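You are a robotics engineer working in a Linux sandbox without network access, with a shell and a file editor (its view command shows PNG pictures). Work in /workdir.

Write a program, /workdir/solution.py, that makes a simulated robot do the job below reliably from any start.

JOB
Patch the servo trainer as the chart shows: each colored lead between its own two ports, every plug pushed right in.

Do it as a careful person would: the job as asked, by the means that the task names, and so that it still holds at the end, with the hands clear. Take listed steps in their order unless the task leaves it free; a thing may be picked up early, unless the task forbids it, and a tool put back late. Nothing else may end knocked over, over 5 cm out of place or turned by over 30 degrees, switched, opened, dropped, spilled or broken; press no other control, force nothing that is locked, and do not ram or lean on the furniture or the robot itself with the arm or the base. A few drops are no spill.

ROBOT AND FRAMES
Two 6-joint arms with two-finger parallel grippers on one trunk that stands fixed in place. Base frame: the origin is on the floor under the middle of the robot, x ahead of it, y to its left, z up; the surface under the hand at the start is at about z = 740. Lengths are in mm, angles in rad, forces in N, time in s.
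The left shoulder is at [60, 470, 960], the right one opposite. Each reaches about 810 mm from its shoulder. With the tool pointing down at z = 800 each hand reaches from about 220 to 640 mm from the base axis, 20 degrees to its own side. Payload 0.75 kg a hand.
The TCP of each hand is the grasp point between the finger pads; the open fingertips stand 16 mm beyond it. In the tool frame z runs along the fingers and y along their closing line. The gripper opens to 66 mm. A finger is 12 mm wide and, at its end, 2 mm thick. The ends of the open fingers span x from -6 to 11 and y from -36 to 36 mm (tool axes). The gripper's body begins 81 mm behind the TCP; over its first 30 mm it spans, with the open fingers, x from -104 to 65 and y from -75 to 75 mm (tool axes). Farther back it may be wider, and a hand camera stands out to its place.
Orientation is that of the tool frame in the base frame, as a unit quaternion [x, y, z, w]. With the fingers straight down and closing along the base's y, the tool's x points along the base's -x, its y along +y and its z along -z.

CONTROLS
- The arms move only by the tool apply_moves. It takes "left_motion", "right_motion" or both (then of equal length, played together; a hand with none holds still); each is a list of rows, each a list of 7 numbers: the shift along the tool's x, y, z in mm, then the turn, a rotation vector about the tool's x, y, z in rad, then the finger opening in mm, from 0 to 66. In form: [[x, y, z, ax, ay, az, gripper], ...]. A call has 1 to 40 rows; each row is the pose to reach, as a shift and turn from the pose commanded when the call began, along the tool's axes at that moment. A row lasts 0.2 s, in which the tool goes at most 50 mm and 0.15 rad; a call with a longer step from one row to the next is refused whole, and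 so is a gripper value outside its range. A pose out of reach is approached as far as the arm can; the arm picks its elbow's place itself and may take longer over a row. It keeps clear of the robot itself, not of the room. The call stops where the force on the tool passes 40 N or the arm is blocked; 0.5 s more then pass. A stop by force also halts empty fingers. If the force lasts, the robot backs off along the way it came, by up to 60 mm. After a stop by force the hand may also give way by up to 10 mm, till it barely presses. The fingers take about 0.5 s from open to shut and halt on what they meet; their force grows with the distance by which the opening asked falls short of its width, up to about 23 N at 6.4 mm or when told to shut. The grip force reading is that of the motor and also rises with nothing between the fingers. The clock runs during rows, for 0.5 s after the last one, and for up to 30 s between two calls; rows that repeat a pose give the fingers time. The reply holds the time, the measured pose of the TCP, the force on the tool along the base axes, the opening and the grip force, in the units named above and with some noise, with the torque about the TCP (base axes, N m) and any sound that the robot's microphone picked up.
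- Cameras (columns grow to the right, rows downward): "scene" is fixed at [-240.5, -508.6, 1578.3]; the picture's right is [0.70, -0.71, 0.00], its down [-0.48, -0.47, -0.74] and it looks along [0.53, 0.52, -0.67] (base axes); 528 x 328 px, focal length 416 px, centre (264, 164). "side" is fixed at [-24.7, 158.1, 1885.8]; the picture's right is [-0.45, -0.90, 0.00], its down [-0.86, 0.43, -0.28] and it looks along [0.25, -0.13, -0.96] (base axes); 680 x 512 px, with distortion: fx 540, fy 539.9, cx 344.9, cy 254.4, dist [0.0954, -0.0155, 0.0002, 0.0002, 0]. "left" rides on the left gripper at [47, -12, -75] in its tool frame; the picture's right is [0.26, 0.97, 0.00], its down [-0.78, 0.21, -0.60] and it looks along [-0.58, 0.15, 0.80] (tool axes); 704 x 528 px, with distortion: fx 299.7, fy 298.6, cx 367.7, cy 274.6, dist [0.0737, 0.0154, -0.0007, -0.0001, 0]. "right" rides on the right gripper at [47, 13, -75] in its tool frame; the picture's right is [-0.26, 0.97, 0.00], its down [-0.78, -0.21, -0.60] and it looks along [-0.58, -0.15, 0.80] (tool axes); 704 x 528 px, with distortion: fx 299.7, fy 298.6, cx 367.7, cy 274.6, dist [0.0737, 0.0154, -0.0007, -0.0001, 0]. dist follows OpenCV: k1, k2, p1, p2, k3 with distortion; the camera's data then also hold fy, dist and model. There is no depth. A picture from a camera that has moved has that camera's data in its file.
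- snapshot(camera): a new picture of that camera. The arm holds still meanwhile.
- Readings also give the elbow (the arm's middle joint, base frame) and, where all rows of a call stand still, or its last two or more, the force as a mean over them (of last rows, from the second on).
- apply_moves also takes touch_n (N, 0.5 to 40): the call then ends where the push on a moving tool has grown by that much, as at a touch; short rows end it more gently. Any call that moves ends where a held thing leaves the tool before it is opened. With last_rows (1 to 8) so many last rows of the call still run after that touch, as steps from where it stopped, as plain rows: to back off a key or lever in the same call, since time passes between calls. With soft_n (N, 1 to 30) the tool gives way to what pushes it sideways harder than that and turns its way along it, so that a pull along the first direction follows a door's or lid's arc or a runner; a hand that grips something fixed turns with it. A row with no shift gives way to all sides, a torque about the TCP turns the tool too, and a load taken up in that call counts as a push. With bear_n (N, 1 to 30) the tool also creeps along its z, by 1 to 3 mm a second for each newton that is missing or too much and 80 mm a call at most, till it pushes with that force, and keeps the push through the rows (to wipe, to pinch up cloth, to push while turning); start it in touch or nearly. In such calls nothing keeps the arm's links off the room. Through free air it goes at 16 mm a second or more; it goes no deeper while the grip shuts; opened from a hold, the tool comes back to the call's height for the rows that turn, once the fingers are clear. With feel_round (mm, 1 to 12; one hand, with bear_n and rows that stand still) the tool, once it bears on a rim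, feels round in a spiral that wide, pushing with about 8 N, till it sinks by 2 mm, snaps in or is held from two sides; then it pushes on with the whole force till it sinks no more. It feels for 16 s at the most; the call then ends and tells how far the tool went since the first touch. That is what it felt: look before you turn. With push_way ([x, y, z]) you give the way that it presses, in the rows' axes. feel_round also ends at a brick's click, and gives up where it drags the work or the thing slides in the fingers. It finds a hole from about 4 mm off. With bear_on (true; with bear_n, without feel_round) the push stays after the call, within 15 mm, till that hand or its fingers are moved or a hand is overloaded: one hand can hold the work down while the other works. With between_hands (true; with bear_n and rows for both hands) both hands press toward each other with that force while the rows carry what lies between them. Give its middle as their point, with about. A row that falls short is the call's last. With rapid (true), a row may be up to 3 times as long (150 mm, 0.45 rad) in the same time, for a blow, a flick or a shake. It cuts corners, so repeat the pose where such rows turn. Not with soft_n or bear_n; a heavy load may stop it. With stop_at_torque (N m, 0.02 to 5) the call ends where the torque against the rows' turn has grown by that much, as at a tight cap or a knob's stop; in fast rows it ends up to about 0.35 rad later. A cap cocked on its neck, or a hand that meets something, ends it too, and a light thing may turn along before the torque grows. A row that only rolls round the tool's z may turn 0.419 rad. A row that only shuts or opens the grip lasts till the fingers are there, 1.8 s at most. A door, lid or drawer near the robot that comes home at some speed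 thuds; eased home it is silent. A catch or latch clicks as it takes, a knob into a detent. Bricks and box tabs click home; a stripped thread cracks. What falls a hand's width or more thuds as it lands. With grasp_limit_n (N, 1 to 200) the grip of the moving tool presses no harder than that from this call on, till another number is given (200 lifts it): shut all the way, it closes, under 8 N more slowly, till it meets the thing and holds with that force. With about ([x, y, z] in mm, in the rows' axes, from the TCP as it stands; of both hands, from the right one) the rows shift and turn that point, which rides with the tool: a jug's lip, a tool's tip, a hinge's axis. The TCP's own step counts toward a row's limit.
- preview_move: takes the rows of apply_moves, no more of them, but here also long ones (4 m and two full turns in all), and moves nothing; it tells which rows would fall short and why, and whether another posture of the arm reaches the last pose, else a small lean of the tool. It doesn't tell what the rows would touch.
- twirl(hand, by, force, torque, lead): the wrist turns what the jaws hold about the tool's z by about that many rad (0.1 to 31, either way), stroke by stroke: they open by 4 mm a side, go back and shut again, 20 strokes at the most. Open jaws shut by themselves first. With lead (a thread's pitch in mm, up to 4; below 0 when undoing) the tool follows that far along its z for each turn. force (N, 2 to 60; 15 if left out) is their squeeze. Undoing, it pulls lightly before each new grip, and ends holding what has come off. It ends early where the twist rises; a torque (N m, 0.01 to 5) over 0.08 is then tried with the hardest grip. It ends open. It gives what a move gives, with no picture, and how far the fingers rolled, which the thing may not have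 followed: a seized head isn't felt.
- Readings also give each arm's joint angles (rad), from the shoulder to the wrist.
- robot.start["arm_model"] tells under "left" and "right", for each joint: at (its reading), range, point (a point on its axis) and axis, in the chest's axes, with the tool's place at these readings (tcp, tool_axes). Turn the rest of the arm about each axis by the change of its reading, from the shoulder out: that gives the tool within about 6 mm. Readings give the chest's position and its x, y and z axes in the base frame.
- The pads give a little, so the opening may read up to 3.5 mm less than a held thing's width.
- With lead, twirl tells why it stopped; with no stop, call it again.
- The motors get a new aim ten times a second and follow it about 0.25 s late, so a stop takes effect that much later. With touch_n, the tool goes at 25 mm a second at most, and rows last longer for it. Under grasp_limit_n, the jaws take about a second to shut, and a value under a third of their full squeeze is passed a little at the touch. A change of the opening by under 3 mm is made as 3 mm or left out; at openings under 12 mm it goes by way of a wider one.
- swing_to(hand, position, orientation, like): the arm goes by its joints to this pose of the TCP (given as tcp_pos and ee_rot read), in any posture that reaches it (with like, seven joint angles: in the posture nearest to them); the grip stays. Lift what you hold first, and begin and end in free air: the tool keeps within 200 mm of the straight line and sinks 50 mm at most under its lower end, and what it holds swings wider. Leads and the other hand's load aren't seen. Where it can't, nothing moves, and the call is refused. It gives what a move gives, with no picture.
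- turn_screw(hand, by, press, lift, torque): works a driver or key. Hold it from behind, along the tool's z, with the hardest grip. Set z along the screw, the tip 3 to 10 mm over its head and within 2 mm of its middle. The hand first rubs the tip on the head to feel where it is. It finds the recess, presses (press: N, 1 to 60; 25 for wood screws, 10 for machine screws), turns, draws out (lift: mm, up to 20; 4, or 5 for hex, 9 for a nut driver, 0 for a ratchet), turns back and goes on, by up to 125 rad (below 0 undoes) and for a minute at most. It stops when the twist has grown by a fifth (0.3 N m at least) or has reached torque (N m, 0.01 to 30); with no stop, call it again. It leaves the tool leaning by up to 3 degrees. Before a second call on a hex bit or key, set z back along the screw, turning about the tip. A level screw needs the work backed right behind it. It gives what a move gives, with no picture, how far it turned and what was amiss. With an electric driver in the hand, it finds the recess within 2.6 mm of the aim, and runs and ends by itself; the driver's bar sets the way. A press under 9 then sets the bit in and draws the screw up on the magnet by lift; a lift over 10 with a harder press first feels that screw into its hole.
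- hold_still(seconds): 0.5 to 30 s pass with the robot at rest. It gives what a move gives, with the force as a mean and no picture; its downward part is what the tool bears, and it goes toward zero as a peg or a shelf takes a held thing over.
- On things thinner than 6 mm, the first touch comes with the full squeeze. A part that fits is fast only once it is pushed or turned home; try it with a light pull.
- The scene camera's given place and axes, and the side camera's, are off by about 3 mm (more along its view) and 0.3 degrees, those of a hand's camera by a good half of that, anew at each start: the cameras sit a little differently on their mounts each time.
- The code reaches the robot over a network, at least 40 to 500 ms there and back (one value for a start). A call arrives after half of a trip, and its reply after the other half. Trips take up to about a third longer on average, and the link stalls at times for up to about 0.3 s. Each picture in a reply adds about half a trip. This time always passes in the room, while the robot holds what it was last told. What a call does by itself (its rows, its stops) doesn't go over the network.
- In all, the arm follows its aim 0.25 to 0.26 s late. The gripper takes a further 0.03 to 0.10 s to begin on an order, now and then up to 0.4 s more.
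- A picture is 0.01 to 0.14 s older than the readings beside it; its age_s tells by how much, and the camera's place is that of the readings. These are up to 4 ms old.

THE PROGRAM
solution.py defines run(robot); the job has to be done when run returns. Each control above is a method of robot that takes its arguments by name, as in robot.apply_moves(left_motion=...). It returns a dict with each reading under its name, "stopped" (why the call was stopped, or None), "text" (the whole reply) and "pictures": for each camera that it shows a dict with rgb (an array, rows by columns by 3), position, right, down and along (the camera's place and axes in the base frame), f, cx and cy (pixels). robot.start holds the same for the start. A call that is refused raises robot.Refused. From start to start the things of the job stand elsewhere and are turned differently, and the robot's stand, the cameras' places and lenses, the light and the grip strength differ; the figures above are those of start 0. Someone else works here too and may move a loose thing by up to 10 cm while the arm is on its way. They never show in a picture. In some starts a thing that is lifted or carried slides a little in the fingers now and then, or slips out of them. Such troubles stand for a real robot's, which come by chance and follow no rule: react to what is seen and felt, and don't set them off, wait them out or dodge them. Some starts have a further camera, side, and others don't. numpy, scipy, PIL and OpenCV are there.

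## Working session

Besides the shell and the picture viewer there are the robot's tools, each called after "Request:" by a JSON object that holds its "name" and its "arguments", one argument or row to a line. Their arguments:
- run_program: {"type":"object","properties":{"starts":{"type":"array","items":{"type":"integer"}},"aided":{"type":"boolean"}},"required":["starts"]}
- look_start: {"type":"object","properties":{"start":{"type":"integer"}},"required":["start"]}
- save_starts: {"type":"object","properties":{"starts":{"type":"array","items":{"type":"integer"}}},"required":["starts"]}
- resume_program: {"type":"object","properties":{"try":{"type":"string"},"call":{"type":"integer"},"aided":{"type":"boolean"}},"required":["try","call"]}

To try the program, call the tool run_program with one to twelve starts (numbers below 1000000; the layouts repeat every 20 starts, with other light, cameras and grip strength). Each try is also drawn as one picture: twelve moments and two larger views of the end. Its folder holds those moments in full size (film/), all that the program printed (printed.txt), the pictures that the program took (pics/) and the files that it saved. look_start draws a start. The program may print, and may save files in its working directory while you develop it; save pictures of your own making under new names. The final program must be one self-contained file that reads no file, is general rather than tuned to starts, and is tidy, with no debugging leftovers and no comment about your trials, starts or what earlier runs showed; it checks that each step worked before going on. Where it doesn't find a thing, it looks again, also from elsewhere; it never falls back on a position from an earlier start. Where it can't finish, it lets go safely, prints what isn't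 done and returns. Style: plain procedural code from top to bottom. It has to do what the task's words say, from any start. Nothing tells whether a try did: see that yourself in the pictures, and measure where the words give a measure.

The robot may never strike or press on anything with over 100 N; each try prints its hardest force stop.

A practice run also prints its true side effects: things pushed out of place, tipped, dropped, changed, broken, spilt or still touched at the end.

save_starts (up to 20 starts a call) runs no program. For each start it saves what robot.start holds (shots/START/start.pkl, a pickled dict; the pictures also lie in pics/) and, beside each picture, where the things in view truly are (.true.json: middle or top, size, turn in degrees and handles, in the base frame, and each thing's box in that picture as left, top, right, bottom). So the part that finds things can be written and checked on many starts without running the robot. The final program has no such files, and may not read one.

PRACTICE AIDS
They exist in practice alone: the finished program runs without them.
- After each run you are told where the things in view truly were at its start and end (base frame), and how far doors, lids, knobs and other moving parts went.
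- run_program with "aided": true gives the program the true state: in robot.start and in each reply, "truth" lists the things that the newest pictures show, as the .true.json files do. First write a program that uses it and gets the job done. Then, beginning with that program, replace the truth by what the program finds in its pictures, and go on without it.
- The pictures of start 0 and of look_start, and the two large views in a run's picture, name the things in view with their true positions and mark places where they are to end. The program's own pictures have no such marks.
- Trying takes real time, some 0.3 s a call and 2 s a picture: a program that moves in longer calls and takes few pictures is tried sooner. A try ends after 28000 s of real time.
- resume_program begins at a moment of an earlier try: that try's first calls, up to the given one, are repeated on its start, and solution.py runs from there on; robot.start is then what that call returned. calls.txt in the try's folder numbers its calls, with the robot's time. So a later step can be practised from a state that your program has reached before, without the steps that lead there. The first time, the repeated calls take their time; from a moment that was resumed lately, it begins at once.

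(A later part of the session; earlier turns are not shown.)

```bash
cd /workdir; cat src/e_plug.py src/f_route.py
```

```text
# ---------------------------------------------------------------- seeing the plugs

HUES = {"red": (3, 19, 0.35), "orange": (-42, 21, 0.3), "yellow": (-82, 16, 0.35),
        "green": (-156, 36, 0.22), "blue": (122, 25, 0.5)}
COLORS = tuple(HUES) + ("black",)
BODY_R, BODY_HALF, PIN_R, PIN_TIP, TAIL = 7.0, 17.0, 3.0, 47.0, -27.0
SIDES, FRONT, REAR, PIN, TIP = range(5)


def ramp(x, low, high):
    return np.clip((x - low) / (high - low), 0, 1)


def color_masks(relative):
    """How much each pixel, given relative to the ground's color, looks like each lead."""
    level = np.log(np.maximum(relative, 0) + 0.035)
    red, blue = level[..., 0] - level[..., 1], level[..., 2] - level[..., 1]
    strength, hue, shade = np.hypot(red, blue), np.degrees(np.arctan2(blue, red)), relative.mean(-1)
    masks = {color: ramp(np.abs(wrap(hue - middle)), width + 4, width - 4) * ramp(strength, 0.6 * least, 1.4 * least)
             for color, (middle, width, least) in HUES.items()}
    hollow = cv2.morphologyEx(level[..., 0], cv2.MORPH_BLACKHAT, np.ones((45, 45), np.uint8))
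    deep = ramp(shade, 0.25, 0.15) * ramp(hollow + blue - red, 0.1, 0.3)
    dark = (ramp(shade, 0.65, 0.45) * np.maximum(ramp(blue - red, 0.0, 0.15), deep)
            * ramp(strength, 0.75, 0.55) * (1 - masks["green"]))
    ridge = cv2.morphologyEx(level.max(-1), cv2.MORPH_BLACKHAT, np.ones((7, 7), np.uint8))
    colored = cv2.dilate(np.max(list(masks.values()), axis=0), np.ones((7, 7), np.uint8))
    masks["black"] = np.maximum(dark, ramp(ridge, 0.25, 0.55) * (1 - colored))
    return {color: mask.astype(np.float32) for color, mask in masks.items()}


def add_colors(view):
    """Add the colors relative to the table's, and a mask for each lead, to a view."""
    if "masks" in view:
        return
    rgb = cv2.GaussianBlur(view["rgb"], (0, 0), 0.6)
    x, y = np.meshgrid(np.arange(-270, -15, 6), np.arange(-480, 480, 6))
    uv = project(view, carry(S["trainer"], np.stack([x, y, 0 * x], -1)))
    table = sample(rgb, uv[sample(view["clear"], uv, 0.0) > 0.99])
    table = table[np.isfinite(table).all(1)]
    if len(table) > 80:
        S[view["hand"]]["table"] = np.median(table[table.sum(1) >= np.median(table.sum(1))], axis=0)
    view["relative"] = rgb / S[view["hand"]]["table"]
    view["masks"], view["signals"] = color_masks(view["relative"]), {}


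def color_signal(view, color):
    """A picture that is high on this lead and, for the bright colors, zero on the table and its shadows."""
    relative = view["relative"]
    if color == "black":
        return -0.5 * np.log(relative.mean(2) + 0.1)
    hue = np.radians(HUES[color][0])
    return relative @ np.float32([np.cos(hue), -np.cos(hue) - np.sin(hue), np.sin(hue)]) / (relative.mean(2) + 0.3)


def body_section():
    """Points round the body's section, a square with round corners, and their outward ways."""
    angles = np.arange(72) * np.pi / 36
    ring = np.c_[0 * angles, np.cos(angles), np.sin(angles)]
    ring *= 6.85 / (np.abs(ring) ** 3.6).sum(1, keepdims=True) ** (1 / 3.6)
    outs = ring * np.abs(ring) ** 1.6
    return ring, outs / np.linalg.norm(outs, axis=1, keepdims=True)


SECTION, SECTION_OUTS = body_section()


def plug_outline(eye):
    """Points of a plug's outline as seen from eye, with their outward ways, their tangents and their parts."""
    toward, away = np.arctan2(eye[2], eye[1]), np.hypot(eye[1], eye[2])
    axis, rows = np.array([1.0, 0, 0]), []
    facing = (SECTION_OUTS * (eye - SECTION)).sum(1) > 0
    first = int(np.argmax(facing & ~np.roll(facing, 1)))
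    last = first + facing.sum() - 1
    for k, side in ((first, -1), (last % 72, 1)):
        rows += [[x * axis + SECTION[k], SECTION_OUTS[k], axis, [SIDES] * 3] for x in np.linspace(-15, 15, 12)]
        angle = toward + side * np.arccos(min(PIN_R / away, 1.0))
        out = np.array([0, np.cos(angle), np.sin(angle)])
        rows += [[x * axis + PIN_R * out, out, axis, [PIN] * 3] for x in np.linspace(22, 43, 8)]
    for end in (-1, 1):
        low, high = (last, first + 72) if end * eye[0] > BODY_HALF else (first, last)
        for k in (low + (high - low) * np.linspace(0.07, 0.93, 15)).round().astype(int) % 72:
            rows.append([end * (BODY_HALF - 0.4) * axis + 0.965 * SECTION[k], end * axis,
                         SECTION_OUTS[k, [0, 2, 1]] * [0, -1, 1], [FRONT if end > 0 else REAR] * 3])
    ball = (PIN_TIP - 2.7) * axis
    across = np.array([0, -np.sin(toward), np.cos(toward)])
    ahead = np.cross(across, eye - ball) / np.linalg.norm(eye - ball)
    ahead *= np.sign(ahead[0])
    for angle in np.linspace(-0.6, 0.6, 5):
        out = ahead * np.cos(angle) + across * np.sin(angle)
        rows.append([ball + PIN_R * out, out, across * np.cos(angle) - ahead * np.sin(angle), [TIP] * 3])
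    points, outs, ways, parts = np.array(rows, float).transpose(1, 0, 2)
    parts, rays = parts[:, 0], points - eye
    nearest = points - rays * ((points[:, 1:] * rays[:, 1:]).sum(1) / (rays[:, 1:] ** 2).sum(1))[:, None]
    off_axis = np.hypot(nearest[:, 1], nearest[:, 2])
    hidden = (parts == REAR) & (off_axis < 4.6) | (parts == FRONT) & (off_axis < 3.6) & (eye[0] > BODY_HALF)
    hidden |= (parts >= PIN) & (points[:, 0] - rays[:, 0] * BODY_R / away < BODY_HALF + 2)
    return points[~hidden], outs[~hidden], ways[~hidden], parts[~hidden]


def outline_in_view(view, color, signal, plug, span):
    """Match a plug's outline to the picture: points, their pixels, normals and parts, and how many are in sight."""
    points, outs, ways, parts = plug_outline((inv(plug) @ view["pose"])[:3, 3])
    uv, along, across = project(view, carry(plug, [points, points + 0.1 * ways, points + 0.1 * outs]))
    normals = (along - uv)[:, ::-1] * [-1, 1] / (np.linalg.norm(along - uv, axis=1)[:, None] + 1e-9)
    normals *= np.sign(((across - uv) * normals).sum(1))[:, None]
    clear = sample(view["clear"], uv, 0.0) > 0.99
    offset, peak, _, ok = edge_search(-signal, uv, normals, span)
    ok &= (peak > 0.035) & (sample(view["masks"][color], uv + (offset[:, None] - 2.5) * normals, 0.0) > 0.25)
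    dark_offset, dark_peak, level, dark_ok = darker = edge_search(view["gray"], uv, normals, span)
    sharp = dark_ok & (dark_peak > np.maximum(0.13 * level, 5)) & (parts == REAR) & ~(ok & (peak * level > dark_peak))
    offset, ok = np.where(sharp, dark_offset, offset), (ok | sharp) & (parts < PIN)
    if span <= 4:
        lighter = edge_search(-view["gray"], uv, normals, span)
        pin_offset, pin_peak, _, pin_ok = np.where(dark_peak > 0.7 * lighter[1], darker, lighter)
        offset = np.where(parts >= PIN, pin_offset, offset)
        ok |= (parts >= PIN) & (pin_ok > 0) & (pin_peak > 3)
    ok &= clear
    return points[ok], (uv + offset[:, None] * normals)[ok], normals[ok], parts[ok], int((clear & (parts < PIN)).sum())


def fit_plug(view, color, first, spread, spans, pin_weight=0.1, plug=None):
    """Fit a plug's pose to its outline; spread is the doubt of first along and about its three axes."""
    add_colors(view)
    if color not in view["signals"]:
        view["signals"][color] = color_signal(view, color)
    plug, bloom = first if plug is None else plug, 0.0
    weights = 1.0 / np.r_[spread, 0.5] ** 2
    for span in spans:
        points, target, normals, parts, in_sight = outline_in_view(view, color, view["signals"][color], plug, span)
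        for _ in range(3):
            here, *moved = project(view, carry(plug, points + 0.01 * np.eye(4, 3, -1)[:, None]))
            slope = ((moved - here) * normals).sum(-1).T * 100
            miss = ((here - target) * normals).sum(1) + bloom * (parts < PIN)
            jac = np.c_[slope, np.cross(points, slope), parts < PIN]
            trust = np.where(parts >= PIN, pin_weight, 1.0) / (1 + (miss * 2.5 / span) ** 2) / span ** 2
            step = np.linalg.solve(jac.T @ (jac * trust[:, None]) + np.diag(weights),
                                   -jac.T @ (miss * trust) - weights * np.r_[untwist(inv(first) @ plug), bloom])
            plug, bloom = plug @ twist(step), bloom + step[6]
    sides, front, rear, pin, tip = np.bincount(parts[np.abs(miss) < 1.3].astype(int), minlength=5).tolist()
    return {"pose": plug, "color": color, "hits": sides + front + rear, "share": (sides + front + rear) / max(in_sight, 1),
            "ends": front + rear, "rear": rear, "pin": pin + tip, "tip": tip}


def hits_box(eye, points, low, high):
    """Which rays from eye through the points pass through a box."""
    rays = np.where(np.abs(points - eye) < 1e-6, 1e-6, points - eye)
    a, b = (np.array(low) - eye) / rays, (np.array(high) - eye) / rays
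    return np.minimum(a, b).max(-1) < np.maximum(a, b).min(-1)


MAP_STEP = 1.5
MAP_X, MAP_Y = np.meshgrid(np.arange(-360, 120, MAP_STEP), np.arange(-680, 680, MAP_STEP), indexing="ij")


def on_map(layer, points):
    return sample(layer, (points[..., 1::-1] - [MAP_Y[0, 0], MAP_X[0, 0]]) / MAP_STEP, 0.0)


def flat_masks(view, height):
    """The leads' masks laid onto a level plane over the table, and where the view shows that plane."""
    add_colors(view)
    eye = (inv(S["trainer"]) @ view["pose"])[:3, 3]
    grid = np.stack([MAP_X, MAP_Y, np.full_like(MAP_X, height)], -1)
    near = np.hypot(MAP_X - eye[0], MAP_Y - eye[1]) < 1.6 * eye[2]
    uv = np.full(MAP_X.shape + (2,), -9.0)
    uv[near] = project(view, carry(S["trainer"], grid[near]))
    shown = sample(view["clear"], uv, 0.0) > 0.5
    for box in [((0, -BOX_SIZE[1], height - 1), BOX_SIZE)] + [plugged_box(port) for port in S["plugged"]]:
        shown[shown] = ~hits_box(eye, grid[shown], *box)
    return {color: sample(mask, uv, 0.0) * shown for color, mask in view["masks"].items()}, shown


def plugs_on_table(view, colors=COLORS, known=()):
    """The plugs that lie on the table in this picture, in the base frame; the known ones are looked for in their places too."""
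    flats = flat_masks(view, BODY_R)[0]
    along, across = np.meshgrid(np.arange(-15, 15.1, 3), np.arange(-5, 5.1, 2.5))
    body = np.c_[along.ravel(), across.ravel()]
    flanks = np.array([(a, b) for a in np.arange(-15, 15.1, 5) for b in (-13.0, 13.0)])
    shoulders = np.array([(a, b) for a in (-26.0, 26.0) for b in (-7.0, 7.0)])
    tries = np.stack(np.meshgrid(np.arange(-8, 9), np.arange(-8, 9), np.arange(0, 180, 7.5)), -1).reshape(-1, 3)
    cos, sin = np.cos(np.radians(tries[:, 2:])), np.sin(np.radians(tries[:, 2:]))
    plugs = []

    def filled(flat, i, j, marks):
        return sample(flat, np.stack([j + tries[:, 1:2] + (sin * marks[:, 0] + cos * marks[:, 1]) / MAP_STEP,
                                      i + tries[:, :1] + (cos * marks[:, 0] - sin * marks[:, 1]) / MAP_STEP], -1), 0.0).mean(1)

    for color in colors:
        flat = flats[color]
        thick = cv2.GaussianBlur(flat, (0, 0), 4.0 / MAP_STEP) - 0.7 * cv2.GaussianBlur(flat, (0, 0), 20.0 / MAP_STEP)
        for _ in range(8):
            i, j = np.unravel_index(thick.argmax(), thick.shape)
            if thick[i, j] < 0.4:
                break
            thick[max(i - 12, 0):i + 13, max(j - 12, 0):j + 13] = 0
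            score = filled(flat, i, j, body) - 0.6 * filled(flat, i, j, flanks) - 0.3 * filled(flat, i, j, shoulders)
            if score.max() < 0.35:
                continue
            di, dj, yaw = tries[score.argmax()]
            guess = shift(MAP_X[i, j] + di * MAP_STEP, MAP_Y[i, j] + dj * MAP_STEP, BODY_R) @ turn("z", yaw)
            plug = settle_plug(view, color, S["trainer"] @ guess)
            if plug and all(apart(plug["pose"], other["pose"]) > 12 for other in plugs):
                plugs.append(plug)
    for old in known:
        if all(apart(old["pose"], other["pose"]) > 12 for other in plugs):
            if on_map(flats[old["color"]], carry(local(old["pose"]), np.c_[body, 0 * body[:, 0]])).mean() > 0.3:
                plugs += filter(None, [settle_plug(view, old["color"], old["pose"])])
    return plugs


def cord_score(view, color, plug):
    """How much the picture shows a cord behind this plug, and none where its pin would end."""
    def band(stations, width):
        uv = project(view, carry(plug, [[[a, b, -1] for b in np.linspace(-width, width, 21)] for a in stations]))
        shown = sample(view["clear"], uv[:, 7], 0.0) > 0.5
        return (sample(view["masks"][color], uv, 0.0).max(1) - 0.5) @ shown / len(stations)

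    stations, width = (np.arange(54, 76, 2.0), 12) if color == "black" else (np.arange(26, 46, 2.0), 5)
    return band(-stations, width) - band(stations, width)


def settle_plug(view, color, guess):
    """Fit a plug that lies on the table, and tell which way its pin points."""
    size = view["f"][0] / apart(guess, view["pose"])
    wide = max(int(5 * size), 5)
    plug = fit_plug(view, color, guess, (10, 10, 0.5, 0.02, 0.01, 0.3), (wide, max(wide // 2, 5), 5))["pose"]
    score = cord_score(view, color, plug)
    plug = plug @ turn("z", 180 * (score < 0))
    fit = fit_plug(view, color, plug, (5, 5, 1.0, 0.06, 0.03, 0.2), (4, 3, 2, 2))
    fit.update(sure=abs(score), size=size)
    x, y = fit["pose"][:2, 3]
    matches = fit["hits"] >= 20 and fit["share"] > (0.5 if size > 1.6 else 0.62) and fit["ends"] >= 4
    free = box_distance(carry(local(fit["pose"]), [(TAIL, 0, 0), (-TAIL, 0, 0)]), *FIXTURES[0]) > -2
    return fit if matches and free and x > STAND_X + 2 and abs(y) < 610 else None


# ---------------------------------------------------------------- keeping clear

FINGER_SECTIONS = np.array([(-80, -26, 18, 7, 30), (-55, -31, 28, 7, 30), (-35, -22, 16, 5, 26), (0, -9, 10, 1.5, 10),
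                            (16, -3, 7, 0, 2)])
HAND_BLOCKS = (((-40, -75, -110), (28, 75, -75)), ((35, -28, -100), (62, 28, -68)),
               ((-118, -22, -140), (-40, 22, -85)), ((-40, -45, -200), (40, 45, -110)))
FIXTURES = (((0, -BOX_SIZE[1], -10), BOX_SIZE), ((35, -358, -10), (65, 358, 12)),
            ((52, -300, 0), (106, -247, 122)), ((135, -600, 0), (400, 600, 300)))
STAND_X, STAND_Z = 180.0, 840.0
HAND_Y, ELBOW_Y, ELBOW_X = 600.0, 520.0, -130.0


def block_points(low, high, step):
    axes = [np.linspace(a, b, int((b - a) / step) + 2) for a, b in zip(low, high)]
    return np.stack(np.meshgrid(*axes), -1).reshape(-1, 3)


def finger_points():
    rows = []
    for z in np.linspace(-80, 16, 17):
        front, back, inner, outer = (np.interp(z, FINGER_SECTIONS[:, 0], column) for column in FINGER_SECTIONS.T[1:])
        rows += [(x, y, z) for x in np.linspace(front, back, 4) for y in (inner, outer)]
    return np.array(rows)


BODY_POINTS = np.concatenate([block_points(low, high, 15) for low, high in HAND_BLOCKS])
FINGER_POINTS = finger_points()


def box_distance(points, low, high):
    beyond = np.maximum(np.subtract(low, points), np.subtract(points, high))
    return (np.linalg.norm(np.maximum(beyond, 0), axis=1) + np.minimum(beyond.max(1), 0)).min(initial=50.0)


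def plugged_box(port):
    return (TAIL - BODY_HALF - 4, PORT_Y[port] - 8, PORT_Z - 8), (0, PORT_Y[port] + 8, PORT_Z + 8)


def clearance(hand, q, opening, floor=-5.0, held=None):
    """The arm's least distance from the trainer, its plugs, the stand and the walls, and its fingers' from floor."""
    fingers = np.r_[on_finger(FINGER_POINTS, 1, opening), on_finger(FINGER_POINTS, -1, opening)]
    if held is not None:
        fingers = np.r_[fingers, carry(held, [(x, 0, 0) for x in (TAIL, 0, BODY_HALF, 32, PIN_TIP + 3)])]
    points, tool = np.r_[fingers, BODY_POINTS], true_pose(hand, q)
    local = carry(inv(S["trainer"]) @ tool, points)
    gaps = [local[:len(fingers), 2].min() - floor, local[len(fingers):, 2].min() - 18]
    near = local[(local[:, 0] > -80) & (local[:, 2] < 320)]
    gaps += [box_distance(near, *box) for box in FIXTURES + tuple(plugged_box(port) for port in S["plugged"])]
    by_motors, _, (_, _, elbow, *_) = arm_chain(hand, q)
    for frame in (tool, by_motors):
        placed = carry(frame, points)
        gaps += [np.maximum(placed[:, 0] - STAND_X, placed[:, 2] - STAND_Z).min(), HAND_Y - np.abs(placed[:, 1]).max()]
    return min(gaps + [ELBOW_Y - abs(elbow[1]), elbow[0] - ELBOW_X])


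def route(hand, start, goal, lift, step):
    """Postures from start to goal: the wrist's joints turn evenly while the TCP goes over an arch of this height."""
    first, last = motor_pose(hand, start)[:3, 3], motor_pose(hand, goal)[:3, 3]
    turning = np.abs(goal - start)[3:].sum()
    count = int(max((np.linalg.norm(last - first) + 2 * lift) / step, turning / 0.14)) + 2
    q, path = start, []
    for u in np.arange(1, count) / count:
        point = first + u * (last - first) + [0, 0, lift * np.sin(np.pi * u) ** 0.5]
        q = np.r_[q[:3], (start + u * (goal - start))[3:]]
        for _ in range(5):
            miss = point - motor_pose(hand, q)[:3, 3]
            jac = jacobian(hand, q)[:, :3]
            q[:3] += np.clip(np.linalg.solve(jac.T @ jac + 100 * np.eye(3), jac.T @ miss), -0.2, 0.2)
            q[2] = np.clip(q[2], 0.6, 2.9)
        path.append(q)
    return path + [goal]


def best_route(hand, start, goal, opening, step=40, held=None):
    """The lowest route that keeps clear, with its least clearance."""
    def room(q):
        return clearance(hand, q, opening, 20, held)

    wanted, best = min(room(start), room(goal), 15) - 1, None
    for lift in (0, 25, 60) if held is not None else (0, 25, 60, 120, 180):
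        path = route(hand, start, goal, lift, step)
        least = min(room(q) for q in path)
        if best is None or least > best[1] + 1:
            best = path, least
        if least >= wanted:
            break
    return best


def parking(hand):
    return joints_for(hand, tool_at([290, SIDE[hand] * 490, 1030], 0, 10))


def rise(hand):
    """Draw the hand straight up from wherever it is low."""
    here = hand_pose(hand)
    height = TABLE_Z + 110 - here[2, 3]
    if height > 10:
        go(hand, shift(0, 0, height) @ here, 15, rest=0)


def park(hand):
    if np.abs(S[hand]["q"] - parking(hand)).max() > 0.2:
        rise(hand)
        if not follow(hand, best_route(hand, S[hand]["q"], parking(hand), 66)[0], rest=0):
            swing(hand, parking(hand))


def travel(hand, goal, grip):
    """Take an empty hand to a posture, once the other hand is out of the way."""
    park(OTHER[hand])
    for _ in range(2):
        path, least = best_route(hand, S[hand]["q"], goal, max(grip, S[hand]["opening"]))
        if least > 0 and follow(hand, path, grip):
            return True
        say("travel failed", least)  #D
        park(hand)
        set_grip(hand, grip)
    return False


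def look_at(point, distance, tilts=(-7, 8, 22), yaws=(0,), hands=HANDS):
    """A picture with this point of the trainer's frame in its clear part, from the handiest side, or None."""
    point = carry(S["trainer"], point)
    options = []
    for hand, share, tilt, yaw, roll in itertools.product(hands, (1.0, 0.8, 0.65), tilts, yaws, (0, 15, 30)):
        tool = tool_at(np.zeros(3), yaw, tilt, -SIDE[hand] * roll) @ turn("z", SIDE[hand] * 15)
        tool[:3, 3] = point - carry(tool @ S[hand]["mount"], np.array([0, -0.51, 0.86]) * distance * share)
        q = posture(hand, tool)
        if q is not None:
            cost = strain(q) + 10 * (1 - share) + abs(tilt - tilts[0]) / 15 + roll / 15 + abs(yaw - yaws[0]) / 30
            options.append((cost + np.abs(q - S[hand]["q"])[:3].max(), hand, q))
    for _, hand, q in sorted(options, key=lambda option: option[0]):
        if clearance(hand, q, 66, 60) > 15:
            return look(hand) if travel(hand, q, 66) else None
    return None
```

```bash
cd /workdir; cat src/g_start.py src/h_chart.py src/i_plan.py
```

```text
# ---------------------------------------------------------------- getting bearings

BEARING_POSES = ((-210, 150, 260, -15, 40), (-140, 100, 190, -30, 40), (-120, 150, 130, 15, 35), (-190, 250, 110, -45, 20),
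                 (-140, 330, 140, -80, 25), (-190, 100, 100, 0, 5), (-130, 80, 125, 60, 30), (-45, 60, 155, 0, 25),
                 (-45, 250, 155, 0, 25))


def likely_trainers(pictures):
    fits = []
    for picture in pictures:
        view = make_view(picture)
        for guess in trainer_guesses(view):
            fits.append((track_trainer(view, inv(view["pose"]) @ guess, (3, 2, 2), (5.0, 0.005))["hits"], guess))
    return [guess for _, guess in sorted(fits, key=lambda fit: -fit[0])]


def learn_hand(hand):
    """Look at the trainer from several postures to learn where this hand truly is."""
    views, found = [], 0
    for x, y, z, yaw, tilt in BEARING_POSES:
        place = [S["trainer"][0, 3] + x, SIDE[hand] * y, TABLE_Z + z]
        q = posture(hand, tool_at(place, SIDE[hand] * yaw, tilt))
        if q is None or clearance(hand, q, 66, 40) < 10 or not travel(hand, q, 66):
            continue
        views.append(look(hand))
        fit = sight_trainer(views[-1], S["trainer"], 0.05 if found else 0.13)
        say(hand, "sight", fit["hits"], round(fit["share"], 2))  #D
        if add_sight(views[-1], fit):
            found += 1
            calibrate()
        elif not found and len(views) == 2:
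            break
    if found < 3:
        return False
    off = find_fingers(views)
    miss = calibrate()
    say(hand, off, miss, S["trainer"][:3, 3], S[hand]["errors"] * np.repeat([57.3, 57.3, 1, 57.3], 3))  #D
    return True


def get_bearings(robot):
    """Find the trainer and calibrate both hands on it."""
    for hand in HANDS:
        set_up_arm(hand, robot.start)
    take_readings(robot.start)
    for hand in HANDS:
        swing(hand, parking(hand))
    pictures = [robot.start["pictures"][name] for name in ("side", "scene") if name in robot.start["pictures"]]
    for attempt in range(4):
        if attempt:
            camera = ("scene", "left", "right")[attempt - 1]
            pictures = [S["robot"].snapshot(camera=camera)["pictures"][camera]]
        S["trainer"], S["sights"] = likely_trainers(pictures)[0], []
        say("trainer guess", S["trainer"][:3, 3])  #D
        if all(learn_hand(hand) for hand in HANDS):
            return True
        for hand in HANDS:
            S[hand]["errors"] = np.zeros(12)
            swing(hand, parking(hand))
    return False


# ---------------------------------------------------------------- the chart

CHART_X, CHART_Z = 245.0, 190.0


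def wiring_in(view):
    """Each color's two ports, from the chart's row of dots, which is spaced like the ports; None if unreadable."""
    y, z = np.meshgrid(np.arange(450, -450, -1.0), np.arange(CHART_Z + 170, CHART_Z - 130, -1.0))
    uv = project(view, carry(S["trainer"], np.stack([np.full_like(y, CHART_X), y, z], -1)))
    rgb = cv2.GaussianBlur(sample(view["rgb"], uv, 0.0), (0, 0), 1.2) + 5
    ink = rgb / cv2.morphologyEx(rgb, cv2.MORPH_CLOSE, np.ones((25, 25), np.uint8))
    ink[sample(view["clear"], uv, 0.0) < 0.99] = 1.0
    red, blue = ink[..., 0] - ink[..., 1], ink[..., 2] - ink[..., 1]
    hue = np.degrees(np.arctan2(blue, red))
    nearest = np.argmin([np.abs(wrap(hue - middle)) for middle, _, _ in HUES.values()], axis=0)
    marks = [cv2.morphologyEx(((nearest == k) & (np.hypot(red, blue) > 0.17)).astype(np.uint8), cv2.MORPH_OPEN,
                              np.ones((3, 3), np.uint8)) for k in range(len(HUES))]
    rows, columns = y.shape
    lines = []
    for slope in np.arange(-0.16, 0.161, 0.005):
        across = np.clip((np.arange(rows)[:, None] + slope * (np.arange(columns) - columns / 2)).round().astype(int), 0, rows - 1)
        sheared = np.array([mark[across, np.arange(columns)] for mark in marks])
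        runs = (sheared[..., 1:] > sheared[..., :-1]).sum(-1)
        for row in np.flatnonzero((runs == 2).all(0) & (sheared.sum(-1) < 45).all(0)):
            lines.append((int(sheared[:, row].sum()), sheared[:, row], ink[across[row], np.arange(columns)].mean(1)))
    for _, profiles, shade in sorted(lines, key=lambda item: -item[0])[:20]:
        dots = sorted((np.mean(run), color) for profile, color in zip(profiles, HUES)
                      for run in ndimage.value_indices(ndimage.label(profile)[0], ignore_value=0).values())
        if len(dots) != 10:
            continue
        at, fits = np.array([column for column, _ in dots]), []
        for black in itertools.combinations(range(12), 2):
            others = np.delete(np.arange(12), black)
            a, b, c = np.linalg.lstsq(np.c_[PORT_Y[others], np.ones(10), -at * PORT_Y[others]], at, rcond=None)[0]
            expected = (a * PORT_Y + b) / (c * PORT_Y + 1)
            if np.interp(expected[list(black)], np.arange(columns), shade).max() < 0.6:
                fits.append((np.abs(expected[others] - at).max(), black, others))
        if fits and min(fit[0] for fit in fits) < 3.5:
            _, black, others = min(fits, key=lambda fit: fit[0])
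            return {"black": black, **{color: tuple(int(port) for port, dot in zip(others, dots) if dot[1] == color)
                                       for color in HUES}}
    return None


def read_chart():
    """Look at the chart, from other places too if need be, till two readings agree."""
    readings = []
    for y, distance, z in ((-40, 400, 0), (40, 400, 0), (0, 450, -30), (-120, 450, 0), (120, 450, 0), (0, 350, 30)):
        view = look_at((CHART_X, y, CHART_Z + z), distance, tilts=(60, 50, 70))
        wiring = view and wiring_in(view)
        if wiring and wiring in readings:
            return wiring
        readings += [wiring] if wiring else []
    return readings[0] if len(readings) == 1 else None


# ---------------------------------------------------------------- what lies where

def free_ports(color):
    return [port for port in S["wiring"][color] if port not in S["plugged"]]


def lying(color):
    return [plug for plug in S["lying"] if plug["color"] == color]


def anchors(color):
    """Where this lead's cord comes out of its plugs that are in a port."""
    return [np.array([-60, PORT_Y[port]]) for port in S["wiring"][color] if port in S["plugged"]]


def cord_length(color):
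    return np.ptp(PORT_Y[list(S["wiring"][color])]) + 180


def note_table(view):
    """Bring the map of the cords and the list of loose plugs up to date with a picture."""
    if view is None:
        return
    flats, shown = flat_masks(view, 4.0)
    for color in COLORS:
        S["cords"][color][shown] = flats[color][shown]
    found = plugs_on_table(view, [color for color in COLORS if free_ports(color)], S["lying"])
    for plug in S["lying"]:
        outline = carry(local(plug["pose"]), block_points((-20, -9, 0), (20, 9, 0), 8))
        again = [new for new in found if new["color"] == plug["color"] and apart(new["pose"], plug["pose"]) < 25]
        for new in again:
            vote = new["sure"] + 0.8 * plug["sure"] * (new["pose"][:3, 0] @ plug["pose"][:3, 0])
            new.update(pose=new["pose"] @ turn("z", 180 * (vote < 0)), sure=min(abs(vote), 1.0))
        if not again and on_map(shown.astype(np.float32), outline).min() < 0.5:
            found.append({**plug, "view": None})
    found = [{"view": view, **plug} for plug in found
             if sum(apart(plug["pose"], place) < 20 for place in S["phantoms"][plug["color"]]) < 2]
    found.sort(key=lambda plug: -(plug["share"] + min(plug["sure"], 0.5) + 0.3 * (plug["view"] is view)))
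    S["lying"] = [plug for color in COLORS
                  for plug in [plug for plug in found if plug["color"] == color][:len(free_ports(color))]]


def forget(plug):
    S["lying"] = [other for other in S["lying"] if other is not plug]


def litter(color, points):
    """The share of these points of the trainer's frame on which other leads lie."""
    return np.max([on_map(S["cords"][other], points) for other in COLORS if other != color], axis=0).mean(-1)


def missing():
    return {color for color in COLORS if len(lying(color)) < len(free_ports(color))}


def search_table(near, everywhere=False):
    """Look over the table, the nearest places first, till every loose plug is known."""
    rounds = (([(x, y) for x in (-230, -70) for y in (-400, -150, 150, 400)], 400, (-7, 8, 22)),
              ([(x, y) for x in (-30, -150, -260) for y in (-480, -280, -60, 60, 280, 480)], 300, (22, 8, -7)))
    for spots, distance, tilts in rounds:
        while spots and (everywhere or missing() - S["sought"]):
            near = min(spots, key=lambda spot: np.hypot(spot[0] - near[0], spot[1] - near[1]))
            spots.remove(near)
            note_table(look_at((*near, 0), distance, tilts))
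        everywhere = False
    S["sought"] = missing()
    say("search done; missing", missing())  #D


# ---------------------------------------------------------------- planning

OPEN, HOVER, GATE_DEPTH, GATE_RISE, DETOUR = 22.0, 45.0, -60.0, 25.0, 10.0


def all_grasps():
    """Ways to take a lying plug, as the tool's pose in its frame, with the lowest fingertip just over the table."""
    grasps = []
    for (station, a), (tilt, b), roll, flip in itertools.product(
            ((-3, 0), (4, 1), (-9, 1.5), (32, 7)), ((25, 0), (15, 2), (35, 4), (5, 5)), (0, 10, -10, 20, -20, 28, -28), (0, 180)):
        t, r = np.radians(tilt), np.radians(abs(roll))
        bite = (BODY_R - 0.5 - 5 * np.sin(t) * np.cos(r) - 10.5 * np.sin(r)) / (np.cos(t) * np.cos(r))
        if bite > 0.9:
            grasps.append({"tool": tool_at([station, 0, 0], flip, tilt, roll) @ shift(-2, 0, bite - 16), "station": station,
                           "name": (station, tilt, roll, flip), "cost": a + b + 1.5 * (abs(roll) / 10) ** 1.7,
                           "opening": OPEN, "direct": not flip and station < BODY_HALF and abs(roll) <= 10})
    return grasps


GRASPS = all_grasps()
CORD_GRASPS = [{"tool": tool_at([0, 0, 5 * np.sin(np.radians(tilt)) - 0.7], flip, tilt, roll) @ shift(-2, 0, -16),
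                "station": 0, "name": (0, tilt, roll, flip), "cost": abs(tilt - 5) / 10 + (roll / 10) ** 2,
                "opening": 13.0, "direct": False}
               for tilt, roll, flip in itertools.product((5, -10, 20), (0, 10, -10, 20, -20), (0, 180))]


def levelled(plug):
    return pose(pos=plug[:3, 3]) @ turn("z", heading(plug))


def pinched(held):
    """A plug's pose in the tool's frame once the fingers have squared it up, its z toward the wrist."""
    pitch = np.degrees(np.arctan2(-held[2, 0], held[0, 0]))
    return shift(held[0, 3], 0, held[2, 3]) @ turn("y", pitch) @ turn("x", 180 * (abs(pitch) < 90))


def port_pose(port, trainer=None):
    return (S["trainer"] if trainer is None else trainer) @ shift(0, PORT_Y[port], PORT_Z)


def tool_for(socket, held, roll, depth, aside=0.0, above=0.0):
    """The tool's pose that puts the held plug's tip this deep into a port."""
    return socket @ shift(depth - PIN_TIP, aside, above) @ turn("x", roll) @ inv(held)


def way_in(hand, held, port):
    """The cost and the roll of the best way for this hand to bring the held plug into a port, or None."""
    options = []
    for roll in (0, 10, -10, 20, -20):
        gate = posture(hand, tool_for(port_pose(port), held, roll, GATE_DEPTH, 0, GATE_RISE))
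        deep = posture(hand, tool_for(port_pose(port), held, roll, 20))
        if gate is not None and deep is not None:
            options.append((max(strain(gate), strain(deep)) + abs(roll) / 10, roll, deep))
    for cost, roll, deep in sorted(options, key=lambda option: option[0]):
        if clearance(hand, deep, OPEN) > 2:
            return cost, roll
    return None


def best_grasp(color, plug, port, limit=np.inf, grasps=GRASPS, hands=HANDS):
    """The cheapest grasp of a lying plug; it is direct if the same grip can take the plug into the port."""
    plug, best, ways = levelled(plug), None, {}
    crowding = {station: 25 * litter(color, carry(local(plug), block_points((station - 8, -14, 0), (station + 8, 14, 0), 2)))
                for station in {grasp["station"] for grasp in grasps}}
    ranked = [(grasp["cost"] + crowding[grasp["station"]] + 3 * S["tried"].count((color, grasp["name"])), grasp) for grasp in grasps]
    for base, grasp in sorted(ranked, key=lambda item: item[0]):
        for hand in hands if base + DETOUR * (not grasp["direct"]) < limit else ():
            tool = plug @ grasp["tool"]
            low = posture(hand, tool)
            high = None if low is None else posture(hand, shift(0, 0, HOVER) @ tool)
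            if high is None:
                continue
            key = (hand,) + grasp["name"][:2]
            if grasp["direct"] and key not in ways:
                ways[key] = way_in(hand, pinched(inv(grasp["tool"])), port)
            way = grasp["direct"] and ways[key]
            cost = base + max(strain(low), strain(high)) + (min(way[0], DETOUR) if way else DETOUR)
            if cost < limit:
                gap = min(clearance(hand, q, grasp["opening"]) for q in (low, high))
                cost += max(4 - gap, 0)
                if gap > 1 and cost < limit:
                    best, limit = {"cost": cost, "hand": hand, "grasp": grasp, "tool": tool, "direct": bool(way)}, cost
    return best


def spot_cost(color, spots):
    """How ill-suited these places of the trainer's frame are for a loose plug to lie."""
    spots = np.asarray(spots, float)
    around = spots[..., None, :2] + block_points((-24, -24, 0), (24, 24, 0), 4)[::2, :2]
    under_ports = np.clip(spots[..., 0] + 130, 0, None) * (np.abs(spots[..., 1]) < BOX_SIZE[1] + 40)
    by_stand = np.clip(STAND_X + 90 - S["trainer"][0, 3] - spots[..., 0], 0, None)
    return 20 * litter(color, around) + under_ports / 6 + by_stand / 15 + np.clip(by_stand - 45, 0, None) / 4


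def dragged(end, start, goal, length):
    """Where the end of a cord of this length gets to when its other end goes straight from start to goal."""
    for point in np.linspace(start, goal, 20):
        end = point + (end - point) * np.minimum(1, length / (np.linalg.norm(end - point, axis=-1, keepdims=True) + 1e-6))
    return end


def best_lane(plug, mate, port):
    """How far from the face to carry a plug so that its loose mate is dragged to a good place: cost, lane, place."""
    start, options = local(plug["pose"])[:2, 3], []
    for lane in np.arange(GATE_DEPTH - PIN_TIP, STAND_X + 115 - S["trainer"][0, 3], -50):
        end, length = local(mate["pose"])[:2, 3], cord_length(plug["color"]) + 35
        for a, b in itertools.pairwise([start, (lane, PORT_Y[port]), (-30, PORT_Y[port])]):
            end = dragged(end, a, b, length)
        moved = np.linalg.norm(end - local(mate["pose"])[:2, 3]) > 15
        options.append((float(spot_cost(plug["color"], end)) * moved - lane / 60 - 2, lane, end))
    return min(options, key=lambda option: option[0])


def harm(plug, port):
    """What filling this port now does to loose plugs: it may shut them in, or pin down a cord that must move."""
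    total = 0.0
    for other in S["lying"]:
        x, y = local(other["pose"])[:2, 3] - [0, PORT_Y[port]]
        if other is not plug and abs(y) < 55:
            total += 50 if x > -90 else 4 if x > -150 else 0
        if other["color"] != plug["color"] and all(y * (PORT_Y[own] - PORT_Y[port]) < 0 for own in S["wiring"][other["color"]]):
            beneath = block_points((-140, PORT_Y[port] - 10, 0), (-10, PORT_Y[port] + 10, 0), 2)
            total += 8 * (on_map(S["cords"][other["color"]], beneath).mean() > 0.015)
    return total


def next_job():
    """The loose plug to take next with its port; aside is set if it only has to be moved out of the way."""
    jobs = []
    for plug in S["lying"]:
        color, (x, y) = plug["color"], local(plug["pose"])[:2, 3]
        mate = next((other for other in lying(color) if other is not plug), None)
        for port in free_ports(color):
            job = {"plug": plug, "port": port, "lane": GATE_DEPTH - PIN_TIP, "mate": mate, "aside": False}
            cost = abs(y - PORT_Y[port]) / 150 - x / 60 + 4 * S["setbacks"].count(color) - 12 * (len(free_ports(color)) == 1)
            cost -= 6 * ramp(plug["pose"][0, 3], STAND_X + 80, STAND_X + 40)
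            if mate:
                drag_cost, job["lane"], job["end"] = best_lane(plug, mate, port)
                twin = sum(S["wiring"][color]) - port
                cost += drag_cost + 12 * ((job["end"][1] - PORT_Y[port]) * (PORT_Y[twin] - PORT_Y[port]) < 0)
            jobs.append((cost + harm(plug, port), job))
            if x > -90 and abs(y) < BOX_SIZE[1] + 25:
                jobs.append((cost + 40, {**job, "aside": True}))
    best, least = None, np.inf
    for cost, job in sorted(jobs, key=lambda item: item[0]):
        plan = best_grasp(job["plug"]["color"], job["plug"]["pose"], job["port"], least - cost) if cost < least else None
        if plan:
            best, least = {**job, **plan}, cost + plan["cost"]
    return best


def best_spot(hand, held, job):
    """The tool's pose for laying the held plug where it can be taken straight to its port, or at least nearer to that."""
    color, port, start = job["plug"]["color"], job["port"], local(hand_pose(hand) @ held)
    grid = np.array(list(itertools.product((-110, -135, -160, -190), range(-440, 441, 40), range(-150, 181, 30))), float)
    costs = (spot_cost(color, grid) + np.hypot(*(grid[:, :2] - start[:2, 3]).T) / 100
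             + np.abs(grid[:, 1] - PORT_Y[port]) / 150 + np.abs(wrap(grid[:, 2] - heading(start))) / 45)
    tails = grid[:, :2] + TAIL * np.c_[np.cos(np.radians(grid[:, 2])), np.sin(np.radians(grid[:, 2]))]
    for anchor in anchors(color):
        costs[np.linalg.norm(tails - anchor, axis=1) > cord_length(color) - 45] = np.inf
    if job["mate"]:
        mate = local(job["mate"]["pose"])[:2, 3]
        x, y = (grid[:, :2] - mate).T
        costs += np.maximum(np.abs(wrap(grid[:, 2] - np.degrees(np.arctan2(y, x)))) - 30, 0) / 10
        costs += np.maximum(np.linalg.norm(start[:2, 3] - mate) - np.hypot(x, y), 0) / 20
    fingers = np.r_[on_finger(FINGER_POINTS, 1, 17), on_finger(FINGER_POINTS, -1, 17)]
    best, least = None, np.inf
    for k in np.argsort(costs):
        spot = S["trainer"] @ shift(grid[k, 0], grid[k, 1], BODY_R + 1) @ turn("z", grid[k, 2])
        for roll in (0, 15, -15) if costs[k] < least else ():
            tool = spot @ turn("x", roll) @ inv(held)
            tool = shift(0, 0, max(1 - carry(local(tool), fingers)[:, 2].min(), 0)) @ tool
            low, high = posture(hand, tool), posture(hand, shift(0, 0, HOVER) @ tool)
            if low is not None and high is not None and clearance(hand, low, OPEN) > 3:
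                cost = costs[k] + strain(low) + abs(roll) / 15
                onward = best_grasp(color, spot, port, min(least - cost, DETOUR))
                cost += onward["cost"] if onward else DETOUR + 5
                if cost < least:
                    best, least = tool, cost
                break
    return best


def cord_points(color):
    """Places on the table where this lead's bare cord lies, some millimetres apart, with its heading there."""
    layer = cv2.GaussianBlur(S["cords"][color], (0, 0), 0.8)
    x, y = MAP_X + S["trainer"][0, 3], MAP_Y + S["trainer"][1, 3]
    found = (layer > 0.5) & (x > STAND_X + 10) & (np.abs(y) < HAND_Y) & ((MAP_X < 0) | (np.abs(MAP_Y) > BOX_SIZE[1] + 30))
    points = np.c_[MAP_X[found], MAP_Y[found]]
    angles = np.radians(np.arange(0, 180, 10))
    ways = np.c_[np.cos(angles), np.sin(angles)]
    filled = on_map(layer, points[:, None, None] + ways[:, None] * np.arange(-12, 13, 3)[:, None]).mean(-1)
    best = filled.argmax(1)
    across = on_map(layer, points[:, None] + (ways[best, ::-1] * [-1, 1])[:, None] * np.array([0, -1.5, 1.5, -7, 7])[:, None])
    ridge = (filled.max(1) > 0.5) & (across.argmax(1) == 0) & (across[:, 3:].max(1) < 0.3)
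    points = np.c_[points, np.degrees(angles[best])][ridge]
    return points[np.unique(points[:, :2] // 8, axis=0, return_index=True)[1]]


def along_cord(start, points):
    """How far each of a cord's points is from start along the cord, across short gaps in it."""
    nodes = np.r_[[start], points[:, :2]]
    gaps = np.linalg.norm(nodes[:, None] - nodes, axis=2) + 0.01
    return dijkstra(gaps * (gaps < np.r_[120, np.full(len(points), 45)][:, None]), indices=0)[1:]


def plan_tug(color, plug):
    """Where to take a cord and pull it to, so that a plug out of reach or (None) out of sight comes into the open."""
    points = cord_points(color)
    if len(points) < 5:
        return None
    if plug:
        end, hidden = local(plug["pose"])[:2, 3], 0
    else:
        known = anchors(color) + [local(mate["pose"])[:2, 3] for mate in lying(color)] + [points[len(points) // 2, :2]]
        reach = along_cord(known[0], points)
        end, hidden = points[np.where(reach < cord_length(color) + 60, reach, 0).argmax(), :2], 30
    angles, options = np.radians(np.arange(0, 360, 20)), []
    moves = np.concatenate([length * np.c_[np.cos(angles), np.sin(angles)] for length in (70, 110, 150, 200)])
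    for k, slack in enumerate(along_cord(end, points)):
        here, goals = points[k, :2], points[k, :2] + moves
        if 45 < slack + hidden < cord_length(color):
            ends = dragged(end, np.broadcast_to(here, goals.shape), goals, slack)
            good = (moves @ (here - end) >= 0) & (np.linalg.norm(ends - end, axis=1) > 35)
            for anchor in anchors(color):
                limit = max(np.linalg.norm(here - anchor), cord_length(color) - 20 - slack - hidden)
                good &= np.linalg.norm(goals - anchor, axis=1) <= limit
            costs = spot_cost(color, ends) + spot_cost(color, goals) / 3 + np.linalg.norm(moves, axis=1) / 100 + slack / 80
            costs += 4 * sum(np.linalg.norm(here - place) < 40 for place in S["tugs"][color])
            options += [(costs[m], k, m, ends[m]) for m in np.flatnonzero(good)]
    best, least, grasps = None, np.inf, {}
    for cost, k, m, place in sorted(options, key=lambda option: option[0]):
        if cost + DETOUR < least and k not in grasps:
            cord = S["trainer"] @ shift(*points[k, :2]) @ turn("z", points[k, 2])
            grasps[k] = best_grasp(color, cord, None, least - cost, CORD_GRASPS)
        if grasps.get(k) and cost + grasps[k]["cost"] < least:
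            hand, tool, move = grasps[k]["hand"], grasps[k]["tool"], S["trainer"][:2, :2] @ moves[m]
            path = [posture(hand, shift(*(u * move), 10) @ tool) for u in (1, 0.75, 0.5, 0.25)]
            if all(q is not None and clearance(hand, q, OPEN) > 2 for q in path):
                least = cost + grasps[k]["cost"]
                best = {**grasps[k], "color": color, "point": points[k, :2], "move": move, "end": place}
    return best


def next_tug(desperate):
    """A tug for a plug that cannot be grasped, or that is missing though its mate is plugged in or nothing else is left."""
    for color in COLORS:
        stuck = [plug for plug in lying(color) if not best_grasp(color, plug["pose"], free_ports(color)[0])]
        if color in missing() and (desperate or anchors(color)):
            stuck.append(None)
        for plug in stuck if len(S["tugs"][color]) < 6 else ():
            plan = plan_tug(color, plug)
            if plan:
                return plan
    return None
```

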